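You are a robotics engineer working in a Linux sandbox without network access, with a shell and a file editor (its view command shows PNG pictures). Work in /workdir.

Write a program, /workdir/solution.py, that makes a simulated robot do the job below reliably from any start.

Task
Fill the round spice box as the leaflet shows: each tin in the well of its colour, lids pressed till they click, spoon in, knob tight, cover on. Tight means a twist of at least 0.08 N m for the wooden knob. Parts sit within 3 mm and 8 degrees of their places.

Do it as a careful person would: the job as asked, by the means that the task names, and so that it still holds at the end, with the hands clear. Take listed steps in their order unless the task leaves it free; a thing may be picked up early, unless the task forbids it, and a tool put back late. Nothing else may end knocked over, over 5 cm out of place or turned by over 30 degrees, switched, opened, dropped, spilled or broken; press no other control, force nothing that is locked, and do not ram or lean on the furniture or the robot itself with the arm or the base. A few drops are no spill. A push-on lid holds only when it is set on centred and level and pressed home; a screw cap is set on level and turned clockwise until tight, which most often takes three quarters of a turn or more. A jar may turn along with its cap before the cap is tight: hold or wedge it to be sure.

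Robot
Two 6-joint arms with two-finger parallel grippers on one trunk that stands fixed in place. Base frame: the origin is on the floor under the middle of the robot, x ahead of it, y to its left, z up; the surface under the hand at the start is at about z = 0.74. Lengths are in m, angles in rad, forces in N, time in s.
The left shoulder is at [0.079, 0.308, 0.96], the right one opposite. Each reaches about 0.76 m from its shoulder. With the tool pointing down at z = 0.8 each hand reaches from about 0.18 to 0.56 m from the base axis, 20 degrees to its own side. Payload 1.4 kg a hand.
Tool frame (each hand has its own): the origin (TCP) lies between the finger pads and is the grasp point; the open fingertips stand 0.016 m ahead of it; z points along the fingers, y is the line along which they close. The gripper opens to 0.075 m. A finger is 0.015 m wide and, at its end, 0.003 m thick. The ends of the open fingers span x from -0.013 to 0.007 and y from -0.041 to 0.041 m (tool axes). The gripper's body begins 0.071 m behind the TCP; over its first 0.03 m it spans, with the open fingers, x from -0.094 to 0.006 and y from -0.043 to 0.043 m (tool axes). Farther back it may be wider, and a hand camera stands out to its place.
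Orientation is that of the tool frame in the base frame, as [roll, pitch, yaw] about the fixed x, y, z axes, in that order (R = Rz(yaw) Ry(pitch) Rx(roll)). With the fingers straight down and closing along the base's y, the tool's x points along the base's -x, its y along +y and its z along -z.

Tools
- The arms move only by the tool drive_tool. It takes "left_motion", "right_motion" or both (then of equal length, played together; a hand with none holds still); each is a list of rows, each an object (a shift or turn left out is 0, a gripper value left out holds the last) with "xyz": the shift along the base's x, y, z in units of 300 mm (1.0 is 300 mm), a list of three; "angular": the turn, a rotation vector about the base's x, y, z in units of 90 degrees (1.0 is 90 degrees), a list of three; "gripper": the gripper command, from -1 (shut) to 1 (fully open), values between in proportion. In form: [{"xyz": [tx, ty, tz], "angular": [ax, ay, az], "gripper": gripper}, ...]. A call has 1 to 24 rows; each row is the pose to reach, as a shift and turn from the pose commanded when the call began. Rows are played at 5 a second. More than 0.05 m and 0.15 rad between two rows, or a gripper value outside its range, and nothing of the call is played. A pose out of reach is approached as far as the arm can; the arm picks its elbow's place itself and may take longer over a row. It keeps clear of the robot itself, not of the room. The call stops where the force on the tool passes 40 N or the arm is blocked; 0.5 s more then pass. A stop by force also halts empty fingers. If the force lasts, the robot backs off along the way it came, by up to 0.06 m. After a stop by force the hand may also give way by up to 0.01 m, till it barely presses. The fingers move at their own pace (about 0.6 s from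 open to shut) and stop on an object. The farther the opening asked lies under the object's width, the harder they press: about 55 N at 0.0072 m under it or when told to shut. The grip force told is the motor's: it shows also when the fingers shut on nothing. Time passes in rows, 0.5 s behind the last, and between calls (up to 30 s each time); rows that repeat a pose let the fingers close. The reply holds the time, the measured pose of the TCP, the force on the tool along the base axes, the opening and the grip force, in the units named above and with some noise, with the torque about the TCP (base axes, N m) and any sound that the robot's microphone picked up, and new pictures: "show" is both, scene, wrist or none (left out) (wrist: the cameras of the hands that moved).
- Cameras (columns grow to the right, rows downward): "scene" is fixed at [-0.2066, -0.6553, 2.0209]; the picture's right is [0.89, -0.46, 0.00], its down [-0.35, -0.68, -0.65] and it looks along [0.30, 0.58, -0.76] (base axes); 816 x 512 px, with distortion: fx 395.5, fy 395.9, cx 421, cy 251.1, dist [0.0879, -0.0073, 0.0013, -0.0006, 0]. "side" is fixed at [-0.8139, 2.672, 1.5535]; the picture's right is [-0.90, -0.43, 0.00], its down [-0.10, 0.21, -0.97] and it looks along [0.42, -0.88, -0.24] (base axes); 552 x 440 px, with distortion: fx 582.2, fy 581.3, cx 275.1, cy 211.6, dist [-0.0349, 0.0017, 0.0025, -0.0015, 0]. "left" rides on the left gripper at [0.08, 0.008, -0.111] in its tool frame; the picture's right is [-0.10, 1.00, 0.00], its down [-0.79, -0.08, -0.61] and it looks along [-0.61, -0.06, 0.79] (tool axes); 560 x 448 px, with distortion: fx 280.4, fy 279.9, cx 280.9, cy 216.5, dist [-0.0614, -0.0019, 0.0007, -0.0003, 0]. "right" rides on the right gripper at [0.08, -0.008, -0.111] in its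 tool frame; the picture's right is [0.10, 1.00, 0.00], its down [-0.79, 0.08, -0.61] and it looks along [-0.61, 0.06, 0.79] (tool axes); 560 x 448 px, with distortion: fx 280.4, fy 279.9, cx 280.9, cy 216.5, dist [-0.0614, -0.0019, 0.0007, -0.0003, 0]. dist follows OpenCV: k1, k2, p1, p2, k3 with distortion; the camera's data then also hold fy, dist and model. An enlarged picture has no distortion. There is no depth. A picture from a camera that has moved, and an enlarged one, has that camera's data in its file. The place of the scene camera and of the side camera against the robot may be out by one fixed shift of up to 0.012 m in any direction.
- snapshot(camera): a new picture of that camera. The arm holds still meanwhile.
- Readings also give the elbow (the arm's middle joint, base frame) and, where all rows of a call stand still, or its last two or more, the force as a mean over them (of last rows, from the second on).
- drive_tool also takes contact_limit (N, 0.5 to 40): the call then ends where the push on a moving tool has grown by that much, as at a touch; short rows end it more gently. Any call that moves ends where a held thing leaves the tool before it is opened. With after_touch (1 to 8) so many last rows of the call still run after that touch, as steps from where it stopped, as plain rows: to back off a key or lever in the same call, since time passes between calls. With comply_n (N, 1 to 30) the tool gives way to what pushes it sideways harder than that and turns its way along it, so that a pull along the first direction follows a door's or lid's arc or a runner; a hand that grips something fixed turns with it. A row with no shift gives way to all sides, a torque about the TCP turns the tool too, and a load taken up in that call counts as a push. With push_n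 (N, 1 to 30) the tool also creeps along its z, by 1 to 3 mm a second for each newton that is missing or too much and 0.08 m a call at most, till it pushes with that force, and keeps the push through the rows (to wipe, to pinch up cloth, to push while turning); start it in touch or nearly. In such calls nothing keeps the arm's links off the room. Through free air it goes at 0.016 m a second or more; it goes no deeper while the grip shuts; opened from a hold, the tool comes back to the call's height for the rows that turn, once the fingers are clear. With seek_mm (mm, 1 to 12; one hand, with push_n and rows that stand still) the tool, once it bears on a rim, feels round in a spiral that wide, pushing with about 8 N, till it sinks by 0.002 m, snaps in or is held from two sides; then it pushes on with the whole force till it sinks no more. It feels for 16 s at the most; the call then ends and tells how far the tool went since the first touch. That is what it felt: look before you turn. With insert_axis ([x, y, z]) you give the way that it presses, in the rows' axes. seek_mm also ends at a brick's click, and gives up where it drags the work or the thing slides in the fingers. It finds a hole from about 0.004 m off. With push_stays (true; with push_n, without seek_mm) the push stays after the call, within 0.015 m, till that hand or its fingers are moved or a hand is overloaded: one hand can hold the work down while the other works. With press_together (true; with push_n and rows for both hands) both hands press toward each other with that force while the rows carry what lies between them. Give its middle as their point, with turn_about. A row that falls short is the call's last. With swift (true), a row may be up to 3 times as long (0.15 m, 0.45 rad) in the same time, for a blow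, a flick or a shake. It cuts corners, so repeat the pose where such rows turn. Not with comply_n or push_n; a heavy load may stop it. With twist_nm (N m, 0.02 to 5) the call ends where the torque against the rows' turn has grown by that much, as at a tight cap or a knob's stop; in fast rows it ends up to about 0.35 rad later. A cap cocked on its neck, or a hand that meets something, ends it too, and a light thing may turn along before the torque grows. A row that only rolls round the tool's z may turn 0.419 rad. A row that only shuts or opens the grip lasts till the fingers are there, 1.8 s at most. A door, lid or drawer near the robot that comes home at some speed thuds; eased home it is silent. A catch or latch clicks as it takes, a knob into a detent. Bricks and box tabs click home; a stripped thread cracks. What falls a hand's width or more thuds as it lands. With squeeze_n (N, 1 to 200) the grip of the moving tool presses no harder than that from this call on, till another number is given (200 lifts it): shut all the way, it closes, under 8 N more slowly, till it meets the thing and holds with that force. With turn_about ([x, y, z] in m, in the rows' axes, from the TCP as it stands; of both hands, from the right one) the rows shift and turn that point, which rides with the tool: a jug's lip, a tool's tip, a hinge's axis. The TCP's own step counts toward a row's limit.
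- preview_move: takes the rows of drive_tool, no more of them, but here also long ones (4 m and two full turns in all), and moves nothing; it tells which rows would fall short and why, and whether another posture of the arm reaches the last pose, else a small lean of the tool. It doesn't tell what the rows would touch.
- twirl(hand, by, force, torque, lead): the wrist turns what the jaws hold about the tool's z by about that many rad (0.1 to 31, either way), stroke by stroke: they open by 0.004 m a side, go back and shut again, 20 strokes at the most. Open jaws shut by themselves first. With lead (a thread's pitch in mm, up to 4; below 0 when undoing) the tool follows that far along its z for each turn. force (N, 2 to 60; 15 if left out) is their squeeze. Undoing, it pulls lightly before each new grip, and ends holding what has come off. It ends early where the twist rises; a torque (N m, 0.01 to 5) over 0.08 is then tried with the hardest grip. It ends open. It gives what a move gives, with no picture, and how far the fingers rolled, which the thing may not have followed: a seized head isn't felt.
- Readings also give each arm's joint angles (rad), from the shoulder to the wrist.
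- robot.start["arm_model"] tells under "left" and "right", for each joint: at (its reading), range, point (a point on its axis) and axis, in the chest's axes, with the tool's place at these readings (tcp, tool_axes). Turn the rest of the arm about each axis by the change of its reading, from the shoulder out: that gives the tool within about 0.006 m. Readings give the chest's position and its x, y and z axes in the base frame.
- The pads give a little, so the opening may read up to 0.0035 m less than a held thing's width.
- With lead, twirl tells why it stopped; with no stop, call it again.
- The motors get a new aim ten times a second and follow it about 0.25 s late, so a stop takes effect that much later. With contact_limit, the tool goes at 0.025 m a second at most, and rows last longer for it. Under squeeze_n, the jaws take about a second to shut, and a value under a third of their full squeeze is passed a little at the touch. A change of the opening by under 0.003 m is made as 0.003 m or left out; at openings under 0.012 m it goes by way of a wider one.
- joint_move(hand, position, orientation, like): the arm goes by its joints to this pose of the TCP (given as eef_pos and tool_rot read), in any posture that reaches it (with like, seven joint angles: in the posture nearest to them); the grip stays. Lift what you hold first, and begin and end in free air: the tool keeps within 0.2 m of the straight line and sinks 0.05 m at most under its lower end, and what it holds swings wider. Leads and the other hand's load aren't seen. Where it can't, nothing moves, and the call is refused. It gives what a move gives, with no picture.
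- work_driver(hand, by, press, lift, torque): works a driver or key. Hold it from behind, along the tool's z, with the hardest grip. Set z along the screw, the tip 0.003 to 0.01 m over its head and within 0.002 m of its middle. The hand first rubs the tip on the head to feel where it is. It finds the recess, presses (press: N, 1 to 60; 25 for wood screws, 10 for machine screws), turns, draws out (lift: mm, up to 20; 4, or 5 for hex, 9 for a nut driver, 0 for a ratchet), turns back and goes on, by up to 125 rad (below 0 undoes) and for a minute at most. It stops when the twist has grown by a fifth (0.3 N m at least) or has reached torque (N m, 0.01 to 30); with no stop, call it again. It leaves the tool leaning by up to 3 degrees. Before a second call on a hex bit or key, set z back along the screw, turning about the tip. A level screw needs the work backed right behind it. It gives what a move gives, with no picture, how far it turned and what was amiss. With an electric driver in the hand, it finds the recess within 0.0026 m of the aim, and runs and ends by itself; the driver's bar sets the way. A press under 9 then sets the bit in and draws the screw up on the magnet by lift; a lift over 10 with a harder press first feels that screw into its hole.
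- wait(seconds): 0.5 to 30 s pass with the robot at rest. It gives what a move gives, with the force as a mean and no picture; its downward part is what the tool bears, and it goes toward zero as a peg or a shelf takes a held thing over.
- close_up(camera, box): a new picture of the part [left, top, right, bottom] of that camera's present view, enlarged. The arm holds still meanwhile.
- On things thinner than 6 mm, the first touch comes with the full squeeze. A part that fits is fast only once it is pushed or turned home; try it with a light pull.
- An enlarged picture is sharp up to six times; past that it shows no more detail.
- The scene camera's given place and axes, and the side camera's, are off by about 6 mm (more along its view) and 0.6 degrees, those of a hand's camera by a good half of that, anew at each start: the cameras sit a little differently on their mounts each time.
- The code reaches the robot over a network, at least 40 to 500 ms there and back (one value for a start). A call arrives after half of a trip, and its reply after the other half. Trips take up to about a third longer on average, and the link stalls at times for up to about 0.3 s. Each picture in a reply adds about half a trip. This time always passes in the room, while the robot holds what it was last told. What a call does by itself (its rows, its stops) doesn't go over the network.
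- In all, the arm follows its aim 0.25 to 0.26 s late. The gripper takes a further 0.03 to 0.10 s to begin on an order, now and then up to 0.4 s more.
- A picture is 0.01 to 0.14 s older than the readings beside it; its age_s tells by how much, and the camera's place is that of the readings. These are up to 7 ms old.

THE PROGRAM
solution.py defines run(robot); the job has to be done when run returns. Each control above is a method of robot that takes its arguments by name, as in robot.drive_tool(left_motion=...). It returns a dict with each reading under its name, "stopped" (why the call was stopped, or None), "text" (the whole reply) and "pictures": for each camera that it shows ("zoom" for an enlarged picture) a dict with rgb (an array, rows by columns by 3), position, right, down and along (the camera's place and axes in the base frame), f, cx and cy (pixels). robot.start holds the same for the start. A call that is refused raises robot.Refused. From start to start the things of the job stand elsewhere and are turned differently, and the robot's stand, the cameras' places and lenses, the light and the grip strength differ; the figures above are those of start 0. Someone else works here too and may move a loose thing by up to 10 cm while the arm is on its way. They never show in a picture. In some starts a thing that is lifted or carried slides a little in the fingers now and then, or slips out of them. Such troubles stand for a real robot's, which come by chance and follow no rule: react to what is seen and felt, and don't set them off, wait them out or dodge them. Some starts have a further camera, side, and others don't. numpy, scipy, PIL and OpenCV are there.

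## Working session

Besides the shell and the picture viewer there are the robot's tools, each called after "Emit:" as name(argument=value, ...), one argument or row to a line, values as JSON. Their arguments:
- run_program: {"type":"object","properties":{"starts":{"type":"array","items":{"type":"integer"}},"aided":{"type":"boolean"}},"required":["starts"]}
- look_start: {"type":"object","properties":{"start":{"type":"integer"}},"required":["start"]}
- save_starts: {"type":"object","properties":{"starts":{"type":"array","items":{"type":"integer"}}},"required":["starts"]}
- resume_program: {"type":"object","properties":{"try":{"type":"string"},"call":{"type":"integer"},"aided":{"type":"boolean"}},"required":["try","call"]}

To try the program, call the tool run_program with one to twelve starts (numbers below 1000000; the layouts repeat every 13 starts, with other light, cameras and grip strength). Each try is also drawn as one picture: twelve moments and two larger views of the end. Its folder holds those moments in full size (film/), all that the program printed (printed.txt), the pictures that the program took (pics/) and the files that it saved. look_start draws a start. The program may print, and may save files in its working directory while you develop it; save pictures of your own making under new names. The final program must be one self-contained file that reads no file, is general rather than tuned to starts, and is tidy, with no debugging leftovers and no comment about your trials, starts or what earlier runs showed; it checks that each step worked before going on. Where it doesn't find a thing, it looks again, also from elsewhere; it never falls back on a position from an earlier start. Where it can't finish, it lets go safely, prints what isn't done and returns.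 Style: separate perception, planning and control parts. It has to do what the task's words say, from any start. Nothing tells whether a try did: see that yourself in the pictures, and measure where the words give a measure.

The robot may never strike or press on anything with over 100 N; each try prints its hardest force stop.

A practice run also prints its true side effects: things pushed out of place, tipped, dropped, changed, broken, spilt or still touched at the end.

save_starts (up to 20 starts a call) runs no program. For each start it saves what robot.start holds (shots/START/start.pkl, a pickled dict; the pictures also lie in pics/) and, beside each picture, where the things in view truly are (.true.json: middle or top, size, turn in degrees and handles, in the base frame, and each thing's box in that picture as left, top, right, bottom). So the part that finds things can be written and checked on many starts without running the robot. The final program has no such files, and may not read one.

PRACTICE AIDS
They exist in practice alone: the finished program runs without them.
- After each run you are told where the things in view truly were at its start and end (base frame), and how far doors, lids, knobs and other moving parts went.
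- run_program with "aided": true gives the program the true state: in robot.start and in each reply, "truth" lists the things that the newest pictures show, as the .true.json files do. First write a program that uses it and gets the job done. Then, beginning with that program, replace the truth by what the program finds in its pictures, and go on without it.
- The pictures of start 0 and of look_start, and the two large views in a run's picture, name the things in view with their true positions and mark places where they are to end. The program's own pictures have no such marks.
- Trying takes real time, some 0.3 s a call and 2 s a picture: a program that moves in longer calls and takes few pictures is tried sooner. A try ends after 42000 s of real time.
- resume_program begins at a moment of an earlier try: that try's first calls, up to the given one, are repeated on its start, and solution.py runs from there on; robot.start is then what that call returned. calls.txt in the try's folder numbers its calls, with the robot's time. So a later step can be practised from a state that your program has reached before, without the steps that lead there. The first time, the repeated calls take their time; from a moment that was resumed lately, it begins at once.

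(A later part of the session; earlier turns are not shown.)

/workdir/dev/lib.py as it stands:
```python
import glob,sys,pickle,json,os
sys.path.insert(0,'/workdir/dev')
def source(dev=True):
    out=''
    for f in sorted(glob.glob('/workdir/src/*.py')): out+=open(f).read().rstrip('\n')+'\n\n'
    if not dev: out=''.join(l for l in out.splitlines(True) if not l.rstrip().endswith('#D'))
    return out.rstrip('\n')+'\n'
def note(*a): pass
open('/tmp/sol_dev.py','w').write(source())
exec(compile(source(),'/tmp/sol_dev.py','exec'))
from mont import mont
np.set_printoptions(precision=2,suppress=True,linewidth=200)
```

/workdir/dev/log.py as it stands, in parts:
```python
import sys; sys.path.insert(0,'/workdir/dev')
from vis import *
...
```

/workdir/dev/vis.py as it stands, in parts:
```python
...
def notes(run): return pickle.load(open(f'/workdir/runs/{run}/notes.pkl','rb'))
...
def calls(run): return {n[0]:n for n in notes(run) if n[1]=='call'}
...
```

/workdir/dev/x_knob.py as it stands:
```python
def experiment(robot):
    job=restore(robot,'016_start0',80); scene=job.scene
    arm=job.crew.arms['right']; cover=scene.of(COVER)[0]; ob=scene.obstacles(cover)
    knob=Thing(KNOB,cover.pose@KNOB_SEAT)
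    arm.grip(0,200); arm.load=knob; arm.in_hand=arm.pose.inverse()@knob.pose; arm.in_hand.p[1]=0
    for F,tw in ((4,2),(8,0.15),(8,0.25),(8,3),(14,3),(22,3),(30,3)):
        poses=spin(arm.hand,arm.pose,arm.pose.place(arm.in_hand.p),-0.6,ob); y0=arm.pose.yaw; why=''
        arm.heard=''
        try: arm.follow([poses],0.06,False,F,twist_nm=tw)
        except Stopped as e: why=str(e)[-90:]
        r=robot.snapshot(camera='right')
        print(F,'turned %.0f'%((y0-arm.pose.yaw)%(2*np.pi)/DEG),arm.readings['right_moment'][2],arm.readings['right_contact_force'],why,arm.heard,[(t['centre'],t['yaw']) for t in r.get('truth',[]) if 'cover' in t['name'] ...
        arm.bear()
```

```bash
cd /workdir && python - <<'E'
import sys; sys.path.insert(0,'/workdir/dev')
from vis import *
for run in ('016_start0','017_start0'):
    for n in notes(run):
        if n[1]=='stopped': print(run,n[0],repr(n[3]),[l for l in n[4].split('\n') if not l.startswith(('left','right','chest','time'))])
C=calls('014_start0')
for k in range(300,317): 
    r=C[k][4]; print(k,C[k][2],r.get('time_s'),r.get('heard'),r.get('left_gripper_width'))
E
python dev/log.py 014_start0 110 130 | cut -c1-150
```

```text
017_start0 5 'stopped in row 5 (right hand): the torque grew by the amount asked; the commanded pose is now the measured one' ['stopped in row 5 (right hand): the torque grew by the amount asked; the commanded pose is now the measured one']
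017_start0 9 'stopped in row 4 (right hand): the torque grew by the amount asked; the commanded pose is now the measured one' ['stopped in row 4 (right hand): the torque grew by the amount asked; the commanded pose is now the measured one']
300 close_up None None None
301 drive_tool 496.1 None 0.0133
302 close_up None None None
303 drive_tool 497.8 None 0.0133
304 close_up None None None
305 drive_tool 499.9 None 0.0133
306 close_up None None None
307 drive_tool 502.1 None 0.0133
308 close_up None None None
309 drive_tool 504.8 None 0.0133
310 drive_tool 506.3 None 0.0133
311 drive_tool 508.4 None 0.0133
312 drive_tool 510.5 snap 0.0133
313 drive_tool 512.6 None 0.0133
314 drive_tool 515.5 None 0.0133
315 drive_tool 517.7 None 0.0223
316 drive_tool 520.0 None 0.0223
110 gripped left w 49.0 pinch at [-1.1  1.2 33.3] q [-61.  39.  97.  28.   1.  -1.]
113 held mint m 0.87 n 188 d [-0.7  0.2  0.1] lean [0.3 0.4] err [0.13 0.05 0.13]
113 base box m 0.86 n 589 d [-1.   1.1 -0.6] lean [ 0.1 -0. ] err [0.06 0.03 0.12]
115 held mint m 0.82 n 193 d [-0.1  0.1  0. ] lean [0.4 0.3] err [0.13 0.05 0.13]
115 base box m 0.86 n 576 d [-0.8 -0.8 -1.4] lean [0.3 0.1] err [0.05 0.03 0.1 ]
115 correct left [-0.6 -2.8 -0.  -0.1 -0.2 -0. ]
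116 jog [ 0.   0.   0.   0.   0.  -2.8] -> [ 0.12 -0.18 -0.35  0.11  0.08 -3.69]
117 held mint m 0.86 n 189 d [-0.   0.1  0. ] lean [-0.7  0.1] err [0.13 0.05 0.13]
117 base box m 0.84 n 636 d [0.7 0.5 0.8] lean [0.2 0. ] err [0.05 0.03 0.1 ]
117 correct left [-0.7  1.   0.   0.9 -0.1 -0. ]
118 jog [0.   0.26 0.   0.   0.   0.55] -> [ 0.11  0.17 -0.51  0.36  0.11  0.32]
119 held mint m 0.87 n 189 d [-0. -0.  0.] lean [-0.7  0.1] err [0.13 0.05 0.13]
119 base box m 0.84 n 626 d [ 0.3  0.5 -0.1] lean [0.1 0.1] err [0.05 0.03 0.1 ]
119 correct left [-0.7  0.7  0.   0.8 -0.  -0. ]
120 jog [0.   0.25 0.   0.   0.   0.34] -> [ 0.02  0.51 -0.74  0.18 -0.15  0.41]
121 held mint m 0.86 n 187 d [ 0.1  0.  -0.1] lean [-0.5 -0. ] err [0.14 0.05 0.13]
121 base box m 0.85 n 633 d [ 0.6  0.4 -0.1] lean [0.2 0. ] err [0.05 0.03 0.1 ]
121 correct left [-2.3  1.1  0.   0.7  0.1 -0. ]
122 jog [ 0.    0.    0.    0.52  0.   -0.24] -> [ 0.03 -0.02 -0.91  1.63  0.13 -0.06]
123 held mint m 0.89 n 189 d [-0.1 -0.1  0.1] lean [-0.3  0.7] err [0.13 0.05 0.13]
123 base box m 0.85 n 620 d [-0.2 -0.1 -0.1] lean [0.1 0.1] err [0.05 0.03 0.1 ]
125 held mint m 0.87 n 189 d [-0.1  0.   0.1] lean [0.2 0.2] err [0.12 0.05 0.12]
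125 base box m 0.80 n 626 d [ 1.2 -2.5  3.5] lean [ 0.1 -0.3] err [0.05 0.03 0.09]
125 correct left [-0.9 -2.1 -0.  -0.1 -0.5 -0. ]
126 jog [ 0.    0.    0.    0.    0.44 -0.7 ] -> [ 0.07  0.03 -0.24 -0.12  0.6  -0.77]
127 held mint m 0.84 n 194 d [ 0.1  0.  -0.1] lean [-0.6  0.2] err [0.13 0.05 0.12]
127 base box m 0.84 n 591 d [-1.9  1.6 -3.5] lean [0.2 0. ] err [0.05 0.03 0.1 ]
127 correct left [-1.9  1.4  0.   0.8 -0.2 -0. ]
128 jog [0.   0.   0.   0.45 0.   0.26] -> [ 0.08  0.04 -0.62  1.02  0.01  0.13]
129 held mint m 0.86 n 189 d [ 0. -0. -0.] lean [-0.4  0.5] err [0.13 0.05 0.13]
129 base box m 0.84 n 623 d [0.3 0.6 0.1] lean [0.2 0.1] err [0.05 0.03 0.1 ]
129 correct left [ 0.3 -0.1  0.   0.6 -0.5 -0. ]
130 dipped [-1.2 -0.5 16.3]
```

```bash
cd /workdir && sed -n '/^def experiment/,/^import pickle/p' runs/016_start0/solution.py; cat runs/016_start0/printed.txt | cut -c1-220; python dev/log.py 015_start0 30 60 | cut -c1-160; cat runs/017_start0/printed.txt | cut -c1-250
```

```text
def experiment(robot):
    job=restore(robot,'015_start0',45); scene=job.scene
    arm=job.crew.arms['right']; knob=arm.load; cover=scene.of(COVER)[0]; ob=scene.obstacles(cover)
    arm.grip(0,20)
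    for k in range(17):
        poses=spin(arm.hand,arm.pose,arm.pose.place(arm.in_hand.p),-4.5,ob); y0=arm.pose.yaw; M=[]; why=''
        try:
            n=len(poses)//2
            for part in (poses[:n+1],poses[n:]):
                arm.follow([part],0.14,False,4.0,twist_nm=0.25 if k<14 else 2.0); M.append(arm.readings['right_moment'][2])
        except Stopped as e: why=str(e)[-60:]; M.append(arm.readings['right_moment'][2])
        turned=(y0-arm.pose.yaw)%(2*np.pi); F=arm.readings['right_contact_force']
        arm.bear(); knob.pose=arm.pose@arm.in_hand; arm.load=None; arm.grip(50*MM)
        held=pinched(KNOB,0)
        tool=Pose(knob.pose.p,turn(arm.pose.yaw*UP+np.pi*UP))@held.inverse()
        arm.follow([spin(arm.hand,tool,knob.pose.p,4.5,ob)],0.14)
        r=robot.snapshot(camera='right'); v=arm.view_of(r['pictures']['right'])
        T={t['name'].split()[-1]:(t['centre'],t['yaw']) for t in r.get('truth',[]) if 'cover' in t['name'] or 'knob' in t['name']}
        g=fit_loose(v,KNOB,knob.pose,[],3*MM); knob.pose=g.pose
        f=fit_shape(v,COVER,cover.pose,leeway(3*MM,DEG),[knob]); cover.pose=f.pose
        print(k,'turned %.0f'%(turned/DEG),M,F,why,arm.heard,'| %.2f %.2f'%(f.match,g.match),cover.pose.local(knob.pose.p)/MM,'pinch',(arm.pose.place(PINCH)-knob.pose.p)/MM,T); arm.heard=''
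        checkpoint(job,k)
        arm.grip(0,20); arm.load=knob; arm.in_hand=arm.pose.inverse()@knob.pose; arm.in_hand.p[1]=0

import pickle as _pickle, traceback as _traceback, time as _time
0 turned 119 [0.04, 0.1] [5.2, -0.9, 1.3]  time_s: 1.0
left_eef_pos: [0.2941, 0.4148, 0.9819]
left_tool_rot: [3.135, -0.01, -3.129]
left_contact_force: [-0.4, -0.8, 0.3]
left_moment: [0.0, 0.0, 0.01]
left_gripper_width: 0.0749
left_gripper_force: 0.0
left_joint angles: [-0.387, 0.115, 0.0, 1.698, 1.335, 1.581, -0.375]
left_elbow: [0.107, 0.3191, 1.2221]
right_eef_pos: [0.3063, -0.2485, 0.9608]
right_tool_rot: [3.135, 0.0, -3.137]
right_contact_force: [0.2, 0.6, 0.0]
right_moment: [-0.02, 0.0, -0.01]
right_gripper_width: 0.0749
right_gripper_force: 0.2
right_joint angles: [0.173, 0.089, 0.0, 1.81, 1.243, 1.564, 0.168]
right_elbow: [0.1031, -0.2931, 1.2228]
chest position: [-0.0001, -0.0001, 0.96]
chest axes: [[1.0, 0.0, 0.0], [0.0, 1.0, 0.0], [0.0, 0.0, 1.0]]time_s: 3.8
left_eef_pos: [0.294, 0.4149, 0.9819]
left_tool_rot: [3.135, -0.01, -3.129]
left_contact_force: [-0.1, -0.1, -0.2]
left_moment: [-0.04, -0.02, 0.0]
left_gripper_width: 0.0749
left_gripper_force: 0.0
left_joint angles: [-0.387, 0.115, 0.0, 1.698, 1.335, 1.581, -0.375]
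left_elbow: [0.107, 0.3191, 1.2221]
right_eef_pos: [0.2137, -0.4566, 0.9797]
right_tool_rot: [-3.131, -0.001, 2.357]
right_contact_force: [4.1, -3.6, 1.8]
right_moment: [-0.05, -0.06, -0.04]
right_gripper_width: 0.0749
right_gripper_force: 0.0
right_joint angles: [-0.787, -0.031, 0.0, 1.859, 1.318, 1.581, 0.0]
right_elbow: [0.0682, -0.3081, 1.2241]
right joints allow a turn about the tool's z of: [2.094, -2.094]
chest position: [-0.0001, -0.0001, 0.96]
chest axes: [[1.0, 0.0, 0.0], [0.0, 1.0, 0.0], [0.0, 0.0, 1.0]]time_s: 37.8
left_eef_pos: [0.2113, 0.4621, 0.9827]
left_tool_rot: [3.115, 0.003, -2.389]
left_contact_force: [-2.1, -3.1, -2.3]
left_moment: [0.07, 0.01, 0.09]
left_gripper_width: 0.0749
left_gripper_force: 0.0
left_joint angles: [-0.792, -0.03, 0.0, 1.843, 1.323, 1.597, -0.038]
left_elbow: [0.0689, 0.3092, 1.2239]
right_eef_pos: [0.2266, -0.1565, 0.9828]
right_tool_rot: [3.129, 0.003, -2.428]
right_contact_force: [-2.3, -2.9, -1.6]
right_moment: [0.05, -0.02, 0.02]
right_gripper_width: 0.0749
right_gripper_force: 0.1
right_joint angles: [0.703, -0.037, 0.0, 1.85, 1.325, 1.559, -0.01]
right_elbow: [0.068, -0.293, 1.2241]
right joints allow a turn about the tool's z of: [2.094, -2.094]
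chest position: [-0.0001, -0.0001, 0.96]
chest axes: [[1.0, 0.0, 0.0], [0.0, 1.0, 0.0], [0.0, 0.0, 1.0]]time_s: 42.1
left_eef_pos: [0.2113, 0.462, 0.9827]
left_tool_rot: [3.115, 0.003, -2.389]
left_contact_force: [-1.9, -3.2, -2.7]
left_moment: [0.12, 0.03, 0.06]
left_gripper_width: 0.0749
left_gripper_force: 0.1
left_joint angles: [-0.792, -0.03, 0.0, 1.843, 1.323, 1.597, -0.038]
left_elbow: [0.0689, 0.3092, 1.2239]
right_eef_pos: [0.4428, -0.015, 0.8868]
right_tool_rot: [3.114, 0.19, -2.519]
right_contact_force: [-7.5, -3.9, -1.9]
right_moment: [0.0, -0.09, 0.03]
right_gripper_width: 0.0749
right_gripper_force: 0.0
right_joint angles: [0.63, 0.874, 0.0, 0.929, 1.147, 1.543, 0.007]
right_elbow: [0.24, -0.1689, 1.1292]
right joints allow a turn about the tool's z of: [2.094, -2.094]
chest position: [-0.0001, -0.0001, 0.96]
chest axes: [[1.0, 0.0, 0.0], [0.0, 1.0, 0.0], [0.0, 0.0, 1.0]]time_s: 45.4
left_eef_pos: [0.2113, 0.462, 0.9827]
left_tool_rot: [3.115, 0.003, -2.389]
left_contact_force: [-1.1, -3.5, -1.4]
left_moment: [0.08, 0.04, 0.06]
left_gripper_width: 0.0749
left_gripper_force: 0.0
left_joint angles: [-0.792, -0.03, 0.0, 1.843, 1.323, 1.597, -0.038]
left_elbow: [0.0689, 0.3092, 1.2239]
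right_eef_pos: [0.3147, -0.073, 0.9808]
right_tool_rot: [3.13, 0.381, -1.904]
right_contact_force: [4.1, 3.0, 2.3]
right_moment: [-0.03, -0.06, -0.11]
right_gripper_width: 0.0749
right_gripper_force: 0.2
right_joint angles: [0.691, 0.108, 0.0, 1.707, 1.004, 1.365, -0.515]
right_elbow: [0.0971, -0.269, 1.2221]
right joints allow a turn about the tool's z of: [2.793, -1.571]
chest position: [-0.0001, -0.0001, 0.96]
chest axes: [[1.0, 0.0, 0.0], [0.0, 1.0, 0.0], [0.0, 0.0, 1.0]]time_s: 48.8
left_eef_pos: [0.2113, 0.462, 0.9827]
left_tool_rot: [3.115, 0.003, -2.389]
left_contact_force: [-1.0, -2.9, -2.2]
left_moment: [0.09, -0.01, 0.09]
left_gripper_width: 0.0749
left_gripper_force: 0.1
left_joint angles: [-0.792, -0.03, 0.0, 1.843, 1.323, 1.597, -0.038]
left_elbow: [0.0689, 0.3092, 1.2239]
right_eef_pos: [0.3723, -0.2076, 0.9297]
right_tool_rot: [3.117, 0.723, -2.517]
right_contact_force: [4.5, 0.9, 2.3]
right_moment: [-0.12, 0.1, 0.03]
right_gripper_width: 0.0749
right_gripper_force: 0.1
right_joint angles: [0.173, -0.188, 0.0, 2.313, 0.356, 1.255, -0.351]
right_elbow: [0.0309, -0.3048, 1.219]
right joints allow a turn about the tool's z of: [2.443, -1.745]
chest position: [-0.0001, -0.0001, 0.96]
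chest axes: [[1.0, 0.0, 0.0], [0.0, 1.0, 0.0], [0.0, 0.0, 1.0]]time_s: 52.0
left_eef_pos: [0.2113, 0.462, 0.9827]
left_tool_rot: [3.115, 0.003, -2.389]
left_contact_force: [-1.8, -2.4, -2.2]
left_moment: [0.07, -0.01, 0.06]
left_gripper_width: 0.0749
left_gripper_force: 0.1
left_joint angles: [-0.792, -0.03, 0.0, 1.843, 1.323, 1.597, -0.038]
left_elbow: [0.0689, 0.3092, 1.2239]
right_eef_pos: [0.2717, -0.1219, 0.9261]
right_tool_rot: [3.098, 0.695, -3.135]
right_contact_force: [-1.5, -5.0, -3.3]
right_moment: [0.09, 0.02, 0.11]
right_gripper_width: 0.0749
right_gripper_force: 0.0
right_joint angles: [0.885, -0.311, 0.0, 2.384, 0.545, 2.054, 0.731]
right_elbow: [0.021, -0.3469, 1.211]
right joints allow a turn about the tool's z of: [1.222, -2.967]
chest position: [-0.0001, -0.0001, 0.96]
chest axes: [[1.0, 0.0, 0.0], [0.0, 1.0, 0.0], [0.0, 0.0, 1.0]]time_s: 55.2
left_eef_pos: [0.2113, 0.462, 0.9827]
left_tool_rot: [3.115, 0.003, -2.389]
left_contact_force: [-1.2, -2.8, -2.7]
left_moment: [0.04, 0.0, 0.08]
left_gripper_width: 0.0749
left_gripper_force: 0.0
left_joint angles: [-0.792, -0.03, 0.0, 1.843, 1.323, 1.597, -0.038]
left_elbow: [0.0689, 0.3092, 1.2239]
right_eef_pos: [0.337, 0.0692, 0.8963]
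right_tool_rot: [3.117, 0.672, 2.531]
right_contact_force: [-4.8, -9.3, -1.0]
right_moment: [0.13, 0.08, 0.08]
right_gripper_width: 0.0749
right_gripper_force: 0.0
right_joint angles: [1.077, 0.82, 0.0, 1.04, 1.342, 2.241, 1.702]
right_elbow: [0.1612, -0.112, 1.1399]
right joints allow a turn about the tool's z of: [0.175, -0.873]
chest position: [-0.0001, -0.0001, 0.96]
chest axes: [[1.0, 0.0, 0.0], [0.0, 1.0, 0.0], [0.0, 0.0, 1.0]]time_s: 61.2
left_eef_pos: [0.2113, 0.462, 0.9827]
left_tool_rot: [3.115, 0.003, -2.389]
left_contact_force: [-1.5, -2.6, -2.2]
left_moment: [0.06, -0.03, 0.06]
left_gripper_width: 0.0749
left_gripper_force: 0.1
left_joint angles: [-0.792, -0.03, 0.0, 1.843, 1.323, 1.597, -0.038]
left_elbow: [0.0689, 0.3092, 1.2239]
right_eef_pos: [0.3984, -0.2167, 0.9292]
right_tool_rot: [-3.133, 0.714, -1.295]
right_contact_force: [-6.2, 2.0, -1.1]
right_moment: [0.04, -0.02, -0.05]
right_gripper_width: 0.0749
right_gripper_force: 0.1
right_joint angles: [0.028, 0.405, 0.0, 1.59, 1.344, 0.88, -1.887]
right_elbow: [0.1841, -0.2961, 1.2031]
right joints allow a turn about the tool's z of: [4.014, 0.0]
chest position: [-0.0001, -0.0001, 0.96]
chest axes: [[1.0, 0.0, 0.0], [0.0, 1.0, 0.0], [0.0, 0.0, 1.0]]time_s: 65.7
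left_eef_pos: [0.2113, 0.462, 0.9827]
left_tool_rot: [3.115, 0.003, -2.389]
left_contact_force: [-1.7, -2.7, -2.2]
left_moment: [0.06, 0.02, 0.11]
left_gripper_width: 0.0749
left_gripper_force: 0.1
left_joint angles: [-0.792, -0.03, 0.0, 1.843, 1.323, 1.597, -0.038]
left_elbow: [0.0689, 0.3092, 1.2239]
right_eef_pos: [0.2285, -0.1558, 0.9807]
right_tool_rot: [3.135, 0.012, -2.45]
right_contact_force: [-2.4, -3.2, -2.7]
right_moment: [0.1, 0.01, 0.09]
right_gripper_width: 0.0749
right_gripper_force: 0.0
right_joint angles: [0.702, -0.035, 0.0, 1.855, 1.309, 1.564, 0.01]
right_elbow: [0.0682, -0.2929, 1.224]
right joints allow a turn about the tool's z of: [2.094, -2.269]
chest position: [-0.0001, -0.0001, 0.96]
chest axes: [[1.0, 0.0, 0.0], [0.0, 1.0, 0.0], [0.0, 0.0, 1.0]]time_s: 73.6
left_eef_pos: [0.2113, 0.462, 0.9827]
left_tool_rot: [3.115, 0.003, -2.389]
left_contact_force: [-1.5, -2.3, -2.0]
left_moment: [0.06, -0.01, 0.07]
left_gripper_width: 0.0749
left_gripper_force: 0.1
left_joint angles: [-0.792, -0.03, 0.0, 1.843, 1.323, 1.597, -0.038]
left_elbow: [0.0689, 0.3092, 1.2239]
right_eef_pos: [0.3294, -0.0283, 0.9795]
right_tool_rot: [3.124, 0.145, -2.379]
right_contact_force: [-5.2, -6.5, -3.5]
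right_moment: [0.0, -0.09, 0.06]
right_gripper_width: 0.0749
right_gripper_force: 0.0
right_joint angles: [0.78, 0.475, 0.0, 1.223, 1.3, 1.555, 0.017]
right_elbow: [0.1599, -0.201, 1.1949]
right joints allow a turn about the tool's z of: [2.094, -2.094]
chest position: [-0.0001, -0.0001, 0.96]
chest axes: [[1.0, 0.0, 0.0], [0.0, 1.0, 0.0], [0.0, 0.0, 1.0]]time_s: 82.4
left_eef_pos: [0.2113, 0.462, 0.9827]
left_tool_rot: [3.115, 0.003, -2.389]
left_contact_force: [-1.4, -2.5, -1.7]
left_moment: [0.09, 0.03, 0.07]
left_gripper_width: 0.0749
left_gripper_force: 0.1
left_joint angles: [-0.792, -0.03, 0.0, 1.843, 1.323, 1.597, -0.038]
left_elbow: [0.0689, 0.3092, 1.2239]
right_eef_pos: [0.4484, -0.1964, 0.9811]
right_tool_rot: [3.136, 0.15, -2.89]
right_contact_force: [-5.0, -1.6, -2.3]
right_moment: [0.06, -0.06, -0.07]
right_gripper_width: 0.0749
right_gripper_force: 0.0
right_joint angles: [0.258, 0.562, 0.0, 1.082, 1.347, 1.567, 0.009]
right_elbow: [0.2149, -0.2589, 1.1828]
right joints allow a turn about the tool's z of: [2.094, -2.094]
chest position: [-0.0001, -0.0001, 0.96]
chest axes: [[1.0, 0.0, 0.0], [0.0, 1.0, 0.0], [0.0, 0.0, 1.0]]time_s: 88.0
left_eef_pos: [0.2114, 0.462, 0.9827]
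left_tool_rot: [3.115, 0.003, -2.389]
left_contact_force: [-1.6, -3.2, -2.2]
left_moment: [0.05, 0.04, 0.08]
left_gripper_width: 0.0749
left_gripper_force: 0.0
left_joint angles: [-0.792, -0.03, 0.0, 1.843, 1.323, 1.597, -0.038]
left_elbow: [0.0689, 0.3092, 1.2239]
right_eef_pos: [0.4489, -0.3802, 0.9757]
right_tool_rot: [3.126, 0.125, 2.925]
right_contact_force: [-1.1, 0.1, 1.2]
right_moment: [-0.08, 0.01, -0.07]
right_gripper_width: 0.0749
right_gripper_force: 0.1
right_joint angles: [-0.209, 0.565, 0.0, 1.1, 1.351, 1.557, 0.007]
right_elbow: [0.2178, -0.334, 1.183]
right joints allow a turn about the tool's z of: [2.094, -2.094]
chest position: [-0.0001, -0.0001, 0.96]
chest axes: [[1.0, 0.0, 0.0], [0.0, 1.0, 0.0], [0.0, 0.0, 1.0]]time_s: 93.1
left_eef_pos: [0.2114, 0.462, 0.9827]
left_tool_rot: [3.115, 0.003, -2.389]
left_contact_force: [-1.5, -3.3, -2.2]
left_moment: [0.09, 0.03, 0.07]
left_gripper_width: 0.0749
left_gripper_force: 0.0
left_joint angles: [-0.792, -0.03, 0.0, 1.843, 1.323, 1.597, -0.038]
left_elbow: [0.0689, 0.3092, 1.2239]
right_eef_pos: [0.3722, -0.5201, 0.9774]
right_tool_rot: [3.135, 0.143, 2.522]
right_contact_force: [7.3, -6.0, 3.7]
right_moment: [0.07, 0.05, -0.07]
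right_gripper_width: 0.0749
right_gripper_force: 0.2
right_joint angles: [-0.616, 0.473, 0.0, 1.232, 1.293, 1.564, 0.002]
right_elbow: [0.175, -0.3809, 1.195]
right joints allow a turn about the tool's z of: [2.094, -2.094]
chest position: [-0.0001, -0.0001, 0.96]
chest axes: [[1.0, 0.0, 0.0], [0.0, 1.0, 0.0], [0.0, 0.0, 1.0]]time_s: 97.2
left_eef_pos: [0.2114, 0.462, 0.9827]
left_tool_rot: [3.115, 0.003, -2.389]
left_contact_force: [-2.1, -2.6, -1.1]
left_moment: [0.08, 0.02, 0.06]
left_gripper_width: 0.0749
left_gripper_force: 0.0
left_joint angles: [-0.792, -0.03, 0.0, 1.843, 1.323, 1.595, -0.038]
left_elbow: [0.0689, 0.3092, 1.2239]
right_eef_pos: [0.2191, -0.4521, 0.979]
right_tool_rot: [3.126, -0.003, 2.351]
right_contact_force: [3.5, -3.9, 1.9]
right_moment: [-0.02, 0.04, 0.1]
right_gripper_width: 0.0749
right_gripper_force: 0.1
right_joint angles: [-0.777, -0.028, 0.0, 1.857, 1.316, 1.555, 0.014]
right_elbow: [0.069, -0.3089, 1.224]
right joints allow a turn about the tool's z of: [2.094, -2.269]
chest position: [-0.0001, -0.0001, 0.96]
chest axes: [[1.0, 0.0, 0.0], [0.0, 1.0, 0.0], [0.0, 0.0, 1.0]]time_s: 104.1
left_eef_pos: [0.2114, 0.462, 0.9827]
left_tool_rot: [3.115, 0.003, -2.389]
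left_contact_force: [-1.8, -2.2, -1.5]
left_moment: [0.11, 0.0, 0.06]
left_gripper_width: 0.0749
left_gripper_force: 0.0
left_joint angles: [-0.792, -0.03, 0.0, 1.843, 1.323, 1.595, -0.038]
left_elbow: [0.0689, 0.3092, 1.2239]
right_eef_pos: [0.251, -0.2977, 0.9802]
right_tool_rot: [3.134, 0.007, -3.14]
right_contact_force: [3.9, -0.7, 0.9]
right_moment: [0.07, -0.08, -0.01]
right_gripper_width: 0.0749
right_gripper_force: 0.0
right_joint angles: [0.005, -0.148, 0.0, 1.96, 1.323, 1.564, 0.003]
right_elbow: [0.0411, -0.3, 1.221]
right joints allow a turn about the tool's z of: [2.269, -2.269]
chest position: [-0.0001, -0.0001, 0.96]
chest axes: [[1.0, 0.0, 0.0], [0.0, 1.0, 0.0], [0.0, 0.0, 1.0]]time_s: 111.9
left_eef_pos: [0.2114, 0.462, 0.9827]
left_tool_rot: [3.115, 0.003, -2.389]
left_contact_force: [-1.3, -3.6, -1.8]
left_moment: [0.04, 0.03, 0.07]
left_gripper_width: 0.0749
left_gripper_force: 0.1
left_joint angles: [-0.792, -0.03, 0.0, 1.843, 1.323, 1.595, -0.038]
left_elbow: [0.0689, 0.3092, 1.2239]
right_eef_pos: [0.2203, -0.4562, 0.9802]
right_tool_rot: [3.13, 0.019, 2.342]
right_contact_force: [-3.0, 4.3, -2.9]
right_moment: [0.01, 0.05, 0.03]
right_gripper_width: 0.0749
right_gripper_force: 0.0
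right_joint angles: [-0.784, -0.033, 0.0, 1.855, 1.3, 1.559, 0.016]
right_elbow: [0.0683, -0.3079, 1.2241]
right joints allow a turn about the tool's z of: [2.094, -2.094]
chest position: [-0.0001, -0.0001, 0.96]
chest axes: [[1.0, 0.0, 0.0], [0.0, 1.0, 0.0], [0.0, 0.0, 1.0]] | 0.81 0.85 [-0.42  0.86 55.9 ] pinch [ 2.19 -4.55 21.64] {'cover': ([0.479, -0.245, 0.779], -90.0)}
1 turned 228 [0.06, 0.09] [5.7, 0.3, 1.5]   | 0.82 0.89 [-0.53  0.91 55.13] pinch [ 0.96 -3.25 20.6 ] {'cover': ([0.478, -0.245, 0.779], -90.0)}
2 turned 228 [0.07, 0.08] [5.9, -0.6, 2.1]   | 0.83 0.86 [-0.44  0.82 54.58] pinch [ 1.22 -4.09 19.3 ] {'cover': ([0.478, -0.246, 0.779], -91.0)}
3 turned 228 [0.1, 0.07] [5.2, 0.0, 1.2]   | 0.83 0.91 [-0.27  0.6  54.2 ] pinch [-0.04 -3.13 19.56] {'cover': ([0.477, -0.247, 0.779], -91.0)}
4 turned 228 [0.06, 0.13] [5.2, 0.0, 1.3]   | 0.83 0.84 [-0.42  0.74 53.49] pinch [ 0.66 -3.36 20.16] {'cover': ([0.476, -0.247, 0.779], -91.0)}
5 turned 227 [0.09, 0.07] [6.3, 0.2, 1.8]   | 0.83 0.84 [-0.37  0.72 52.74] pinch [ 0.78 -2.98 19.32] {'cover': ([0.475, -0.248, 0.779], -91.0)}
6 turned 232 [0.11, 0.13] [4.7, 0.2, 0.5]   | 0.84 0.88 [-0.46  0.86 51.9 ] pinch [ 1.16 -1.97 19.53] {'cover': ([0.474, -0.248, 0.779], -92.0)}
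7 turned 233 [0.09, 0.09] [5.9, 0.4, 1.6]   | 0.80 0.88 [-0.58  0.78 51.39] pinch [-0.26 -1.45 20.16] {'cover': ([0.474, -0.249, 0.779], -92.0)}
8 turned 233 [0.09, 0.07] [6.5, -0.5, 0.6]   | 0.83 0.88 [-0.5   0.75 50.78] pinch [-0.28 -0.86 19.64] {'cover': ([0.473, -0.249, 0.779], -92.0)}
9 turned 232 [0.1, 0.24] [6.1, -0.4, 1.8]   | 0.87 0.86 [-0.34  0.73 50.4 ] pinch [ 0.16 -2.31 19.65] {'cover': ([0.471, -0.25, 0.779], -106.0)}
10 turned 227 [0.35, 0.27] [6.0, 1.0, 2.3]   | 0.81 0.84 [-0.4   0.73 50.28] pinch [-0.89 -7.56 19.65] {'cover': ([0.467, -0.241, 0.779], 78.0)}
11 turned 227 [0.32, 0.25] [6.3, 0.3, 1.9]   | 0.81 0.90 [-0.38  0.86 50.15] pinch [-2.01 -7.62 18.49] {'cover': ([0.464, -0.235, 0.779], -103.0)}
12 turned 231 [0.27, 0.28] [6.2, 0.6, 2.5]   | 0.83 0.89 [-0.35  0.76 50.33] pinch [-1.11 -8.14 20.6 ] {'cover': ([0.46, -0.228, 0.779], 97.0)}
13 turned 232 [0.26, 0.18] [7.1, 1.2, 0.0]   | 0.83 0.89 [-0.48  0.73 50.13] pinch [ 0.16 -5.99 17.59] {'cover': ([0.453, -0.226, 0.779], -97.0)}
14 turned 227 [0.26, 0.27] [5.2, 0.1, 3.0]   | 0.83 0.90 [-0.42  0.71 50.22] pinch [ 0.29 -6.26 19.21] {'cover': ([0.447, -0.221, 0.779], 56.0)}
15 turned 227 [0.27, 0.2] [4.9, 1.9, 1.1]   | 0.83 0.90 [-0.47  0.75 50.27] pinch [ 1.25 -4.45 20.76] {'cover': ([0.443, -0.217, 0.779], -166.0)}
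16 turned 227 [0.3, 0.31] [5.4, 0.7, 2.4]   | 0.85 0.86 [-0.66  0.8  50.06] pinch [ 0.16 -2.75 20.8 ] {'cover': ([0.437, -0.215, 0.779], -29.0)}
calls 137 real s 718 cpu 6
30 base box m 0.89 n 978 d [ 0.3 -0.1  0.6] lean [0.1 0.1] err [0.04 0.02 0.05]
30 base box m 0.89 n 972 d [-0.  0.  0.] lean [0.1 0.1] err [0.04 0.02 0.05]
30 seated spoon m 0.65 n 61 d [-1.7  0.5  0.1] lean [-0.1  1. ] err [0.58 0.07 1.02]
30 plan knob [ 277.5 -457.6  738.2] right 0 None
33 inspect knob m 0.86 n 136 d [0.9 1.4 0.5] lean [-0.5  0.7] err [0.13 0.1  0.31]
34 correct right [-0.6  1.2 -1.   0.   0.   0.3]
35 gripped right w 28.4 pinch at [ 1.2 -1.3 21.7] q [-36.  28. 123.  30.   1.   5.]
38 held knob m 0.90 n 133 d [0.7 0.2 0.3] lean [ 0.1 -0.1] err [0.11 0.05 0.19]
38 base cover m 0.90 n 325 d [-0.9 -2.5  0.4] lean [-0.2  0. ] err [0.1  0.07 0.09]
38 base cover m 0.92 n 328 d [-0. -0.  0.] lean [-0.2  0. ] err [0.09 0.07 0.09]
40 held knob m 0.84 n 133 d [-0.2 -0.1  0.1] lean [-0.5 -0.3] err [0.12 0.05 0.19]
40 base cover m 0.87 n 281 d [ 0.3 -1.3 -0.2] lean [-0.4  0. ] err [0.12 0.09 0.09]
40 base cover m 0.88 n 282 d [-0. -0.  0.] lean [-0.4  0. ] err [0.11 0.09 0.09]
40 correct right [-0.2 -1.3  0.   0.2 -0.6 -0. ]
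41 jog [ 0.    0.    0.    0.    0.   -1.34] -> [ 0.15 -0.05  0.03  0.04 -0.13 -1.4 ]
42 held knob m 0.86 n 133 d [-0. -0.  0.] lean [-0.4 -0.2] err [0.11 0.05 0.19]
42 base cover m 0.88 n 280 d [-0.3  1.8  0.6] lean [-0.3 -0. ] err [0.11 0.09 0.09]
42 base cover m 0.89 n 281 d [ 0.  0. -0.] lean [-0.3 -0. ] err [0.11 0.09 0.09]
42 correct right [-0.4 -0.   0.   0.3 -0.7 -0. ]
43 dipped [-1.3 -0.7  5.6]
45 held knob m 0.83 n 144 d [ 0.5  0.1 -0.1] lean [-0.3 -0. ] err [0.11 0.05 0.18]
45 base cover m 0.82 n 199 d [-0.6 -0.2 -0.8] lean [-0.2 -0.3] err [0.68 0.43 0.24]
45 base cover m 0.82 n 208 d [ 0.3  0.  -0.1] lean [-0.2 -0.1] err [0.16 0.23 0.15]
45 checkpoint on stud
4 turned 33 0.29 [-6.4, -2.1, 4.1]   [([0.472, -0.25, 0.779], -138.0)]
8 turned 3 -0.08 [3.9, 1.4, 2.1] ght hand): the torque grew by the amount asked; the commanded pose is now the measured one  [([0.474, -0.249, 0.779], -141.0)]
8 turned 3 0.01 [0.7, 0.5, 2.9] ght hand): the torque grew by the amount asked; the commanded pose is now the measured one  [([0.475, -0.247, 0.779], -144.0)]
8 turned 32 0.5 [-3.2, -0.5, 8.5]   [([0.479, -0.245, 0.779], -174.0)]
14 turned 30 0.73 [-4.8, -0.3, 13.2]   [([0.477, -0.246, 0.779], 179.0)]
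22 turned 31 0.58 [3.7, -0.4, 18.1]   [([0.477, -0.246, 0.779], 179.0)]
30 turned 33 0.28 [1.4, -0.1, 22.3]   [([0.477, -0.246, 0.779], 179.0)]
calls 24 real s 113 cpu 1
```

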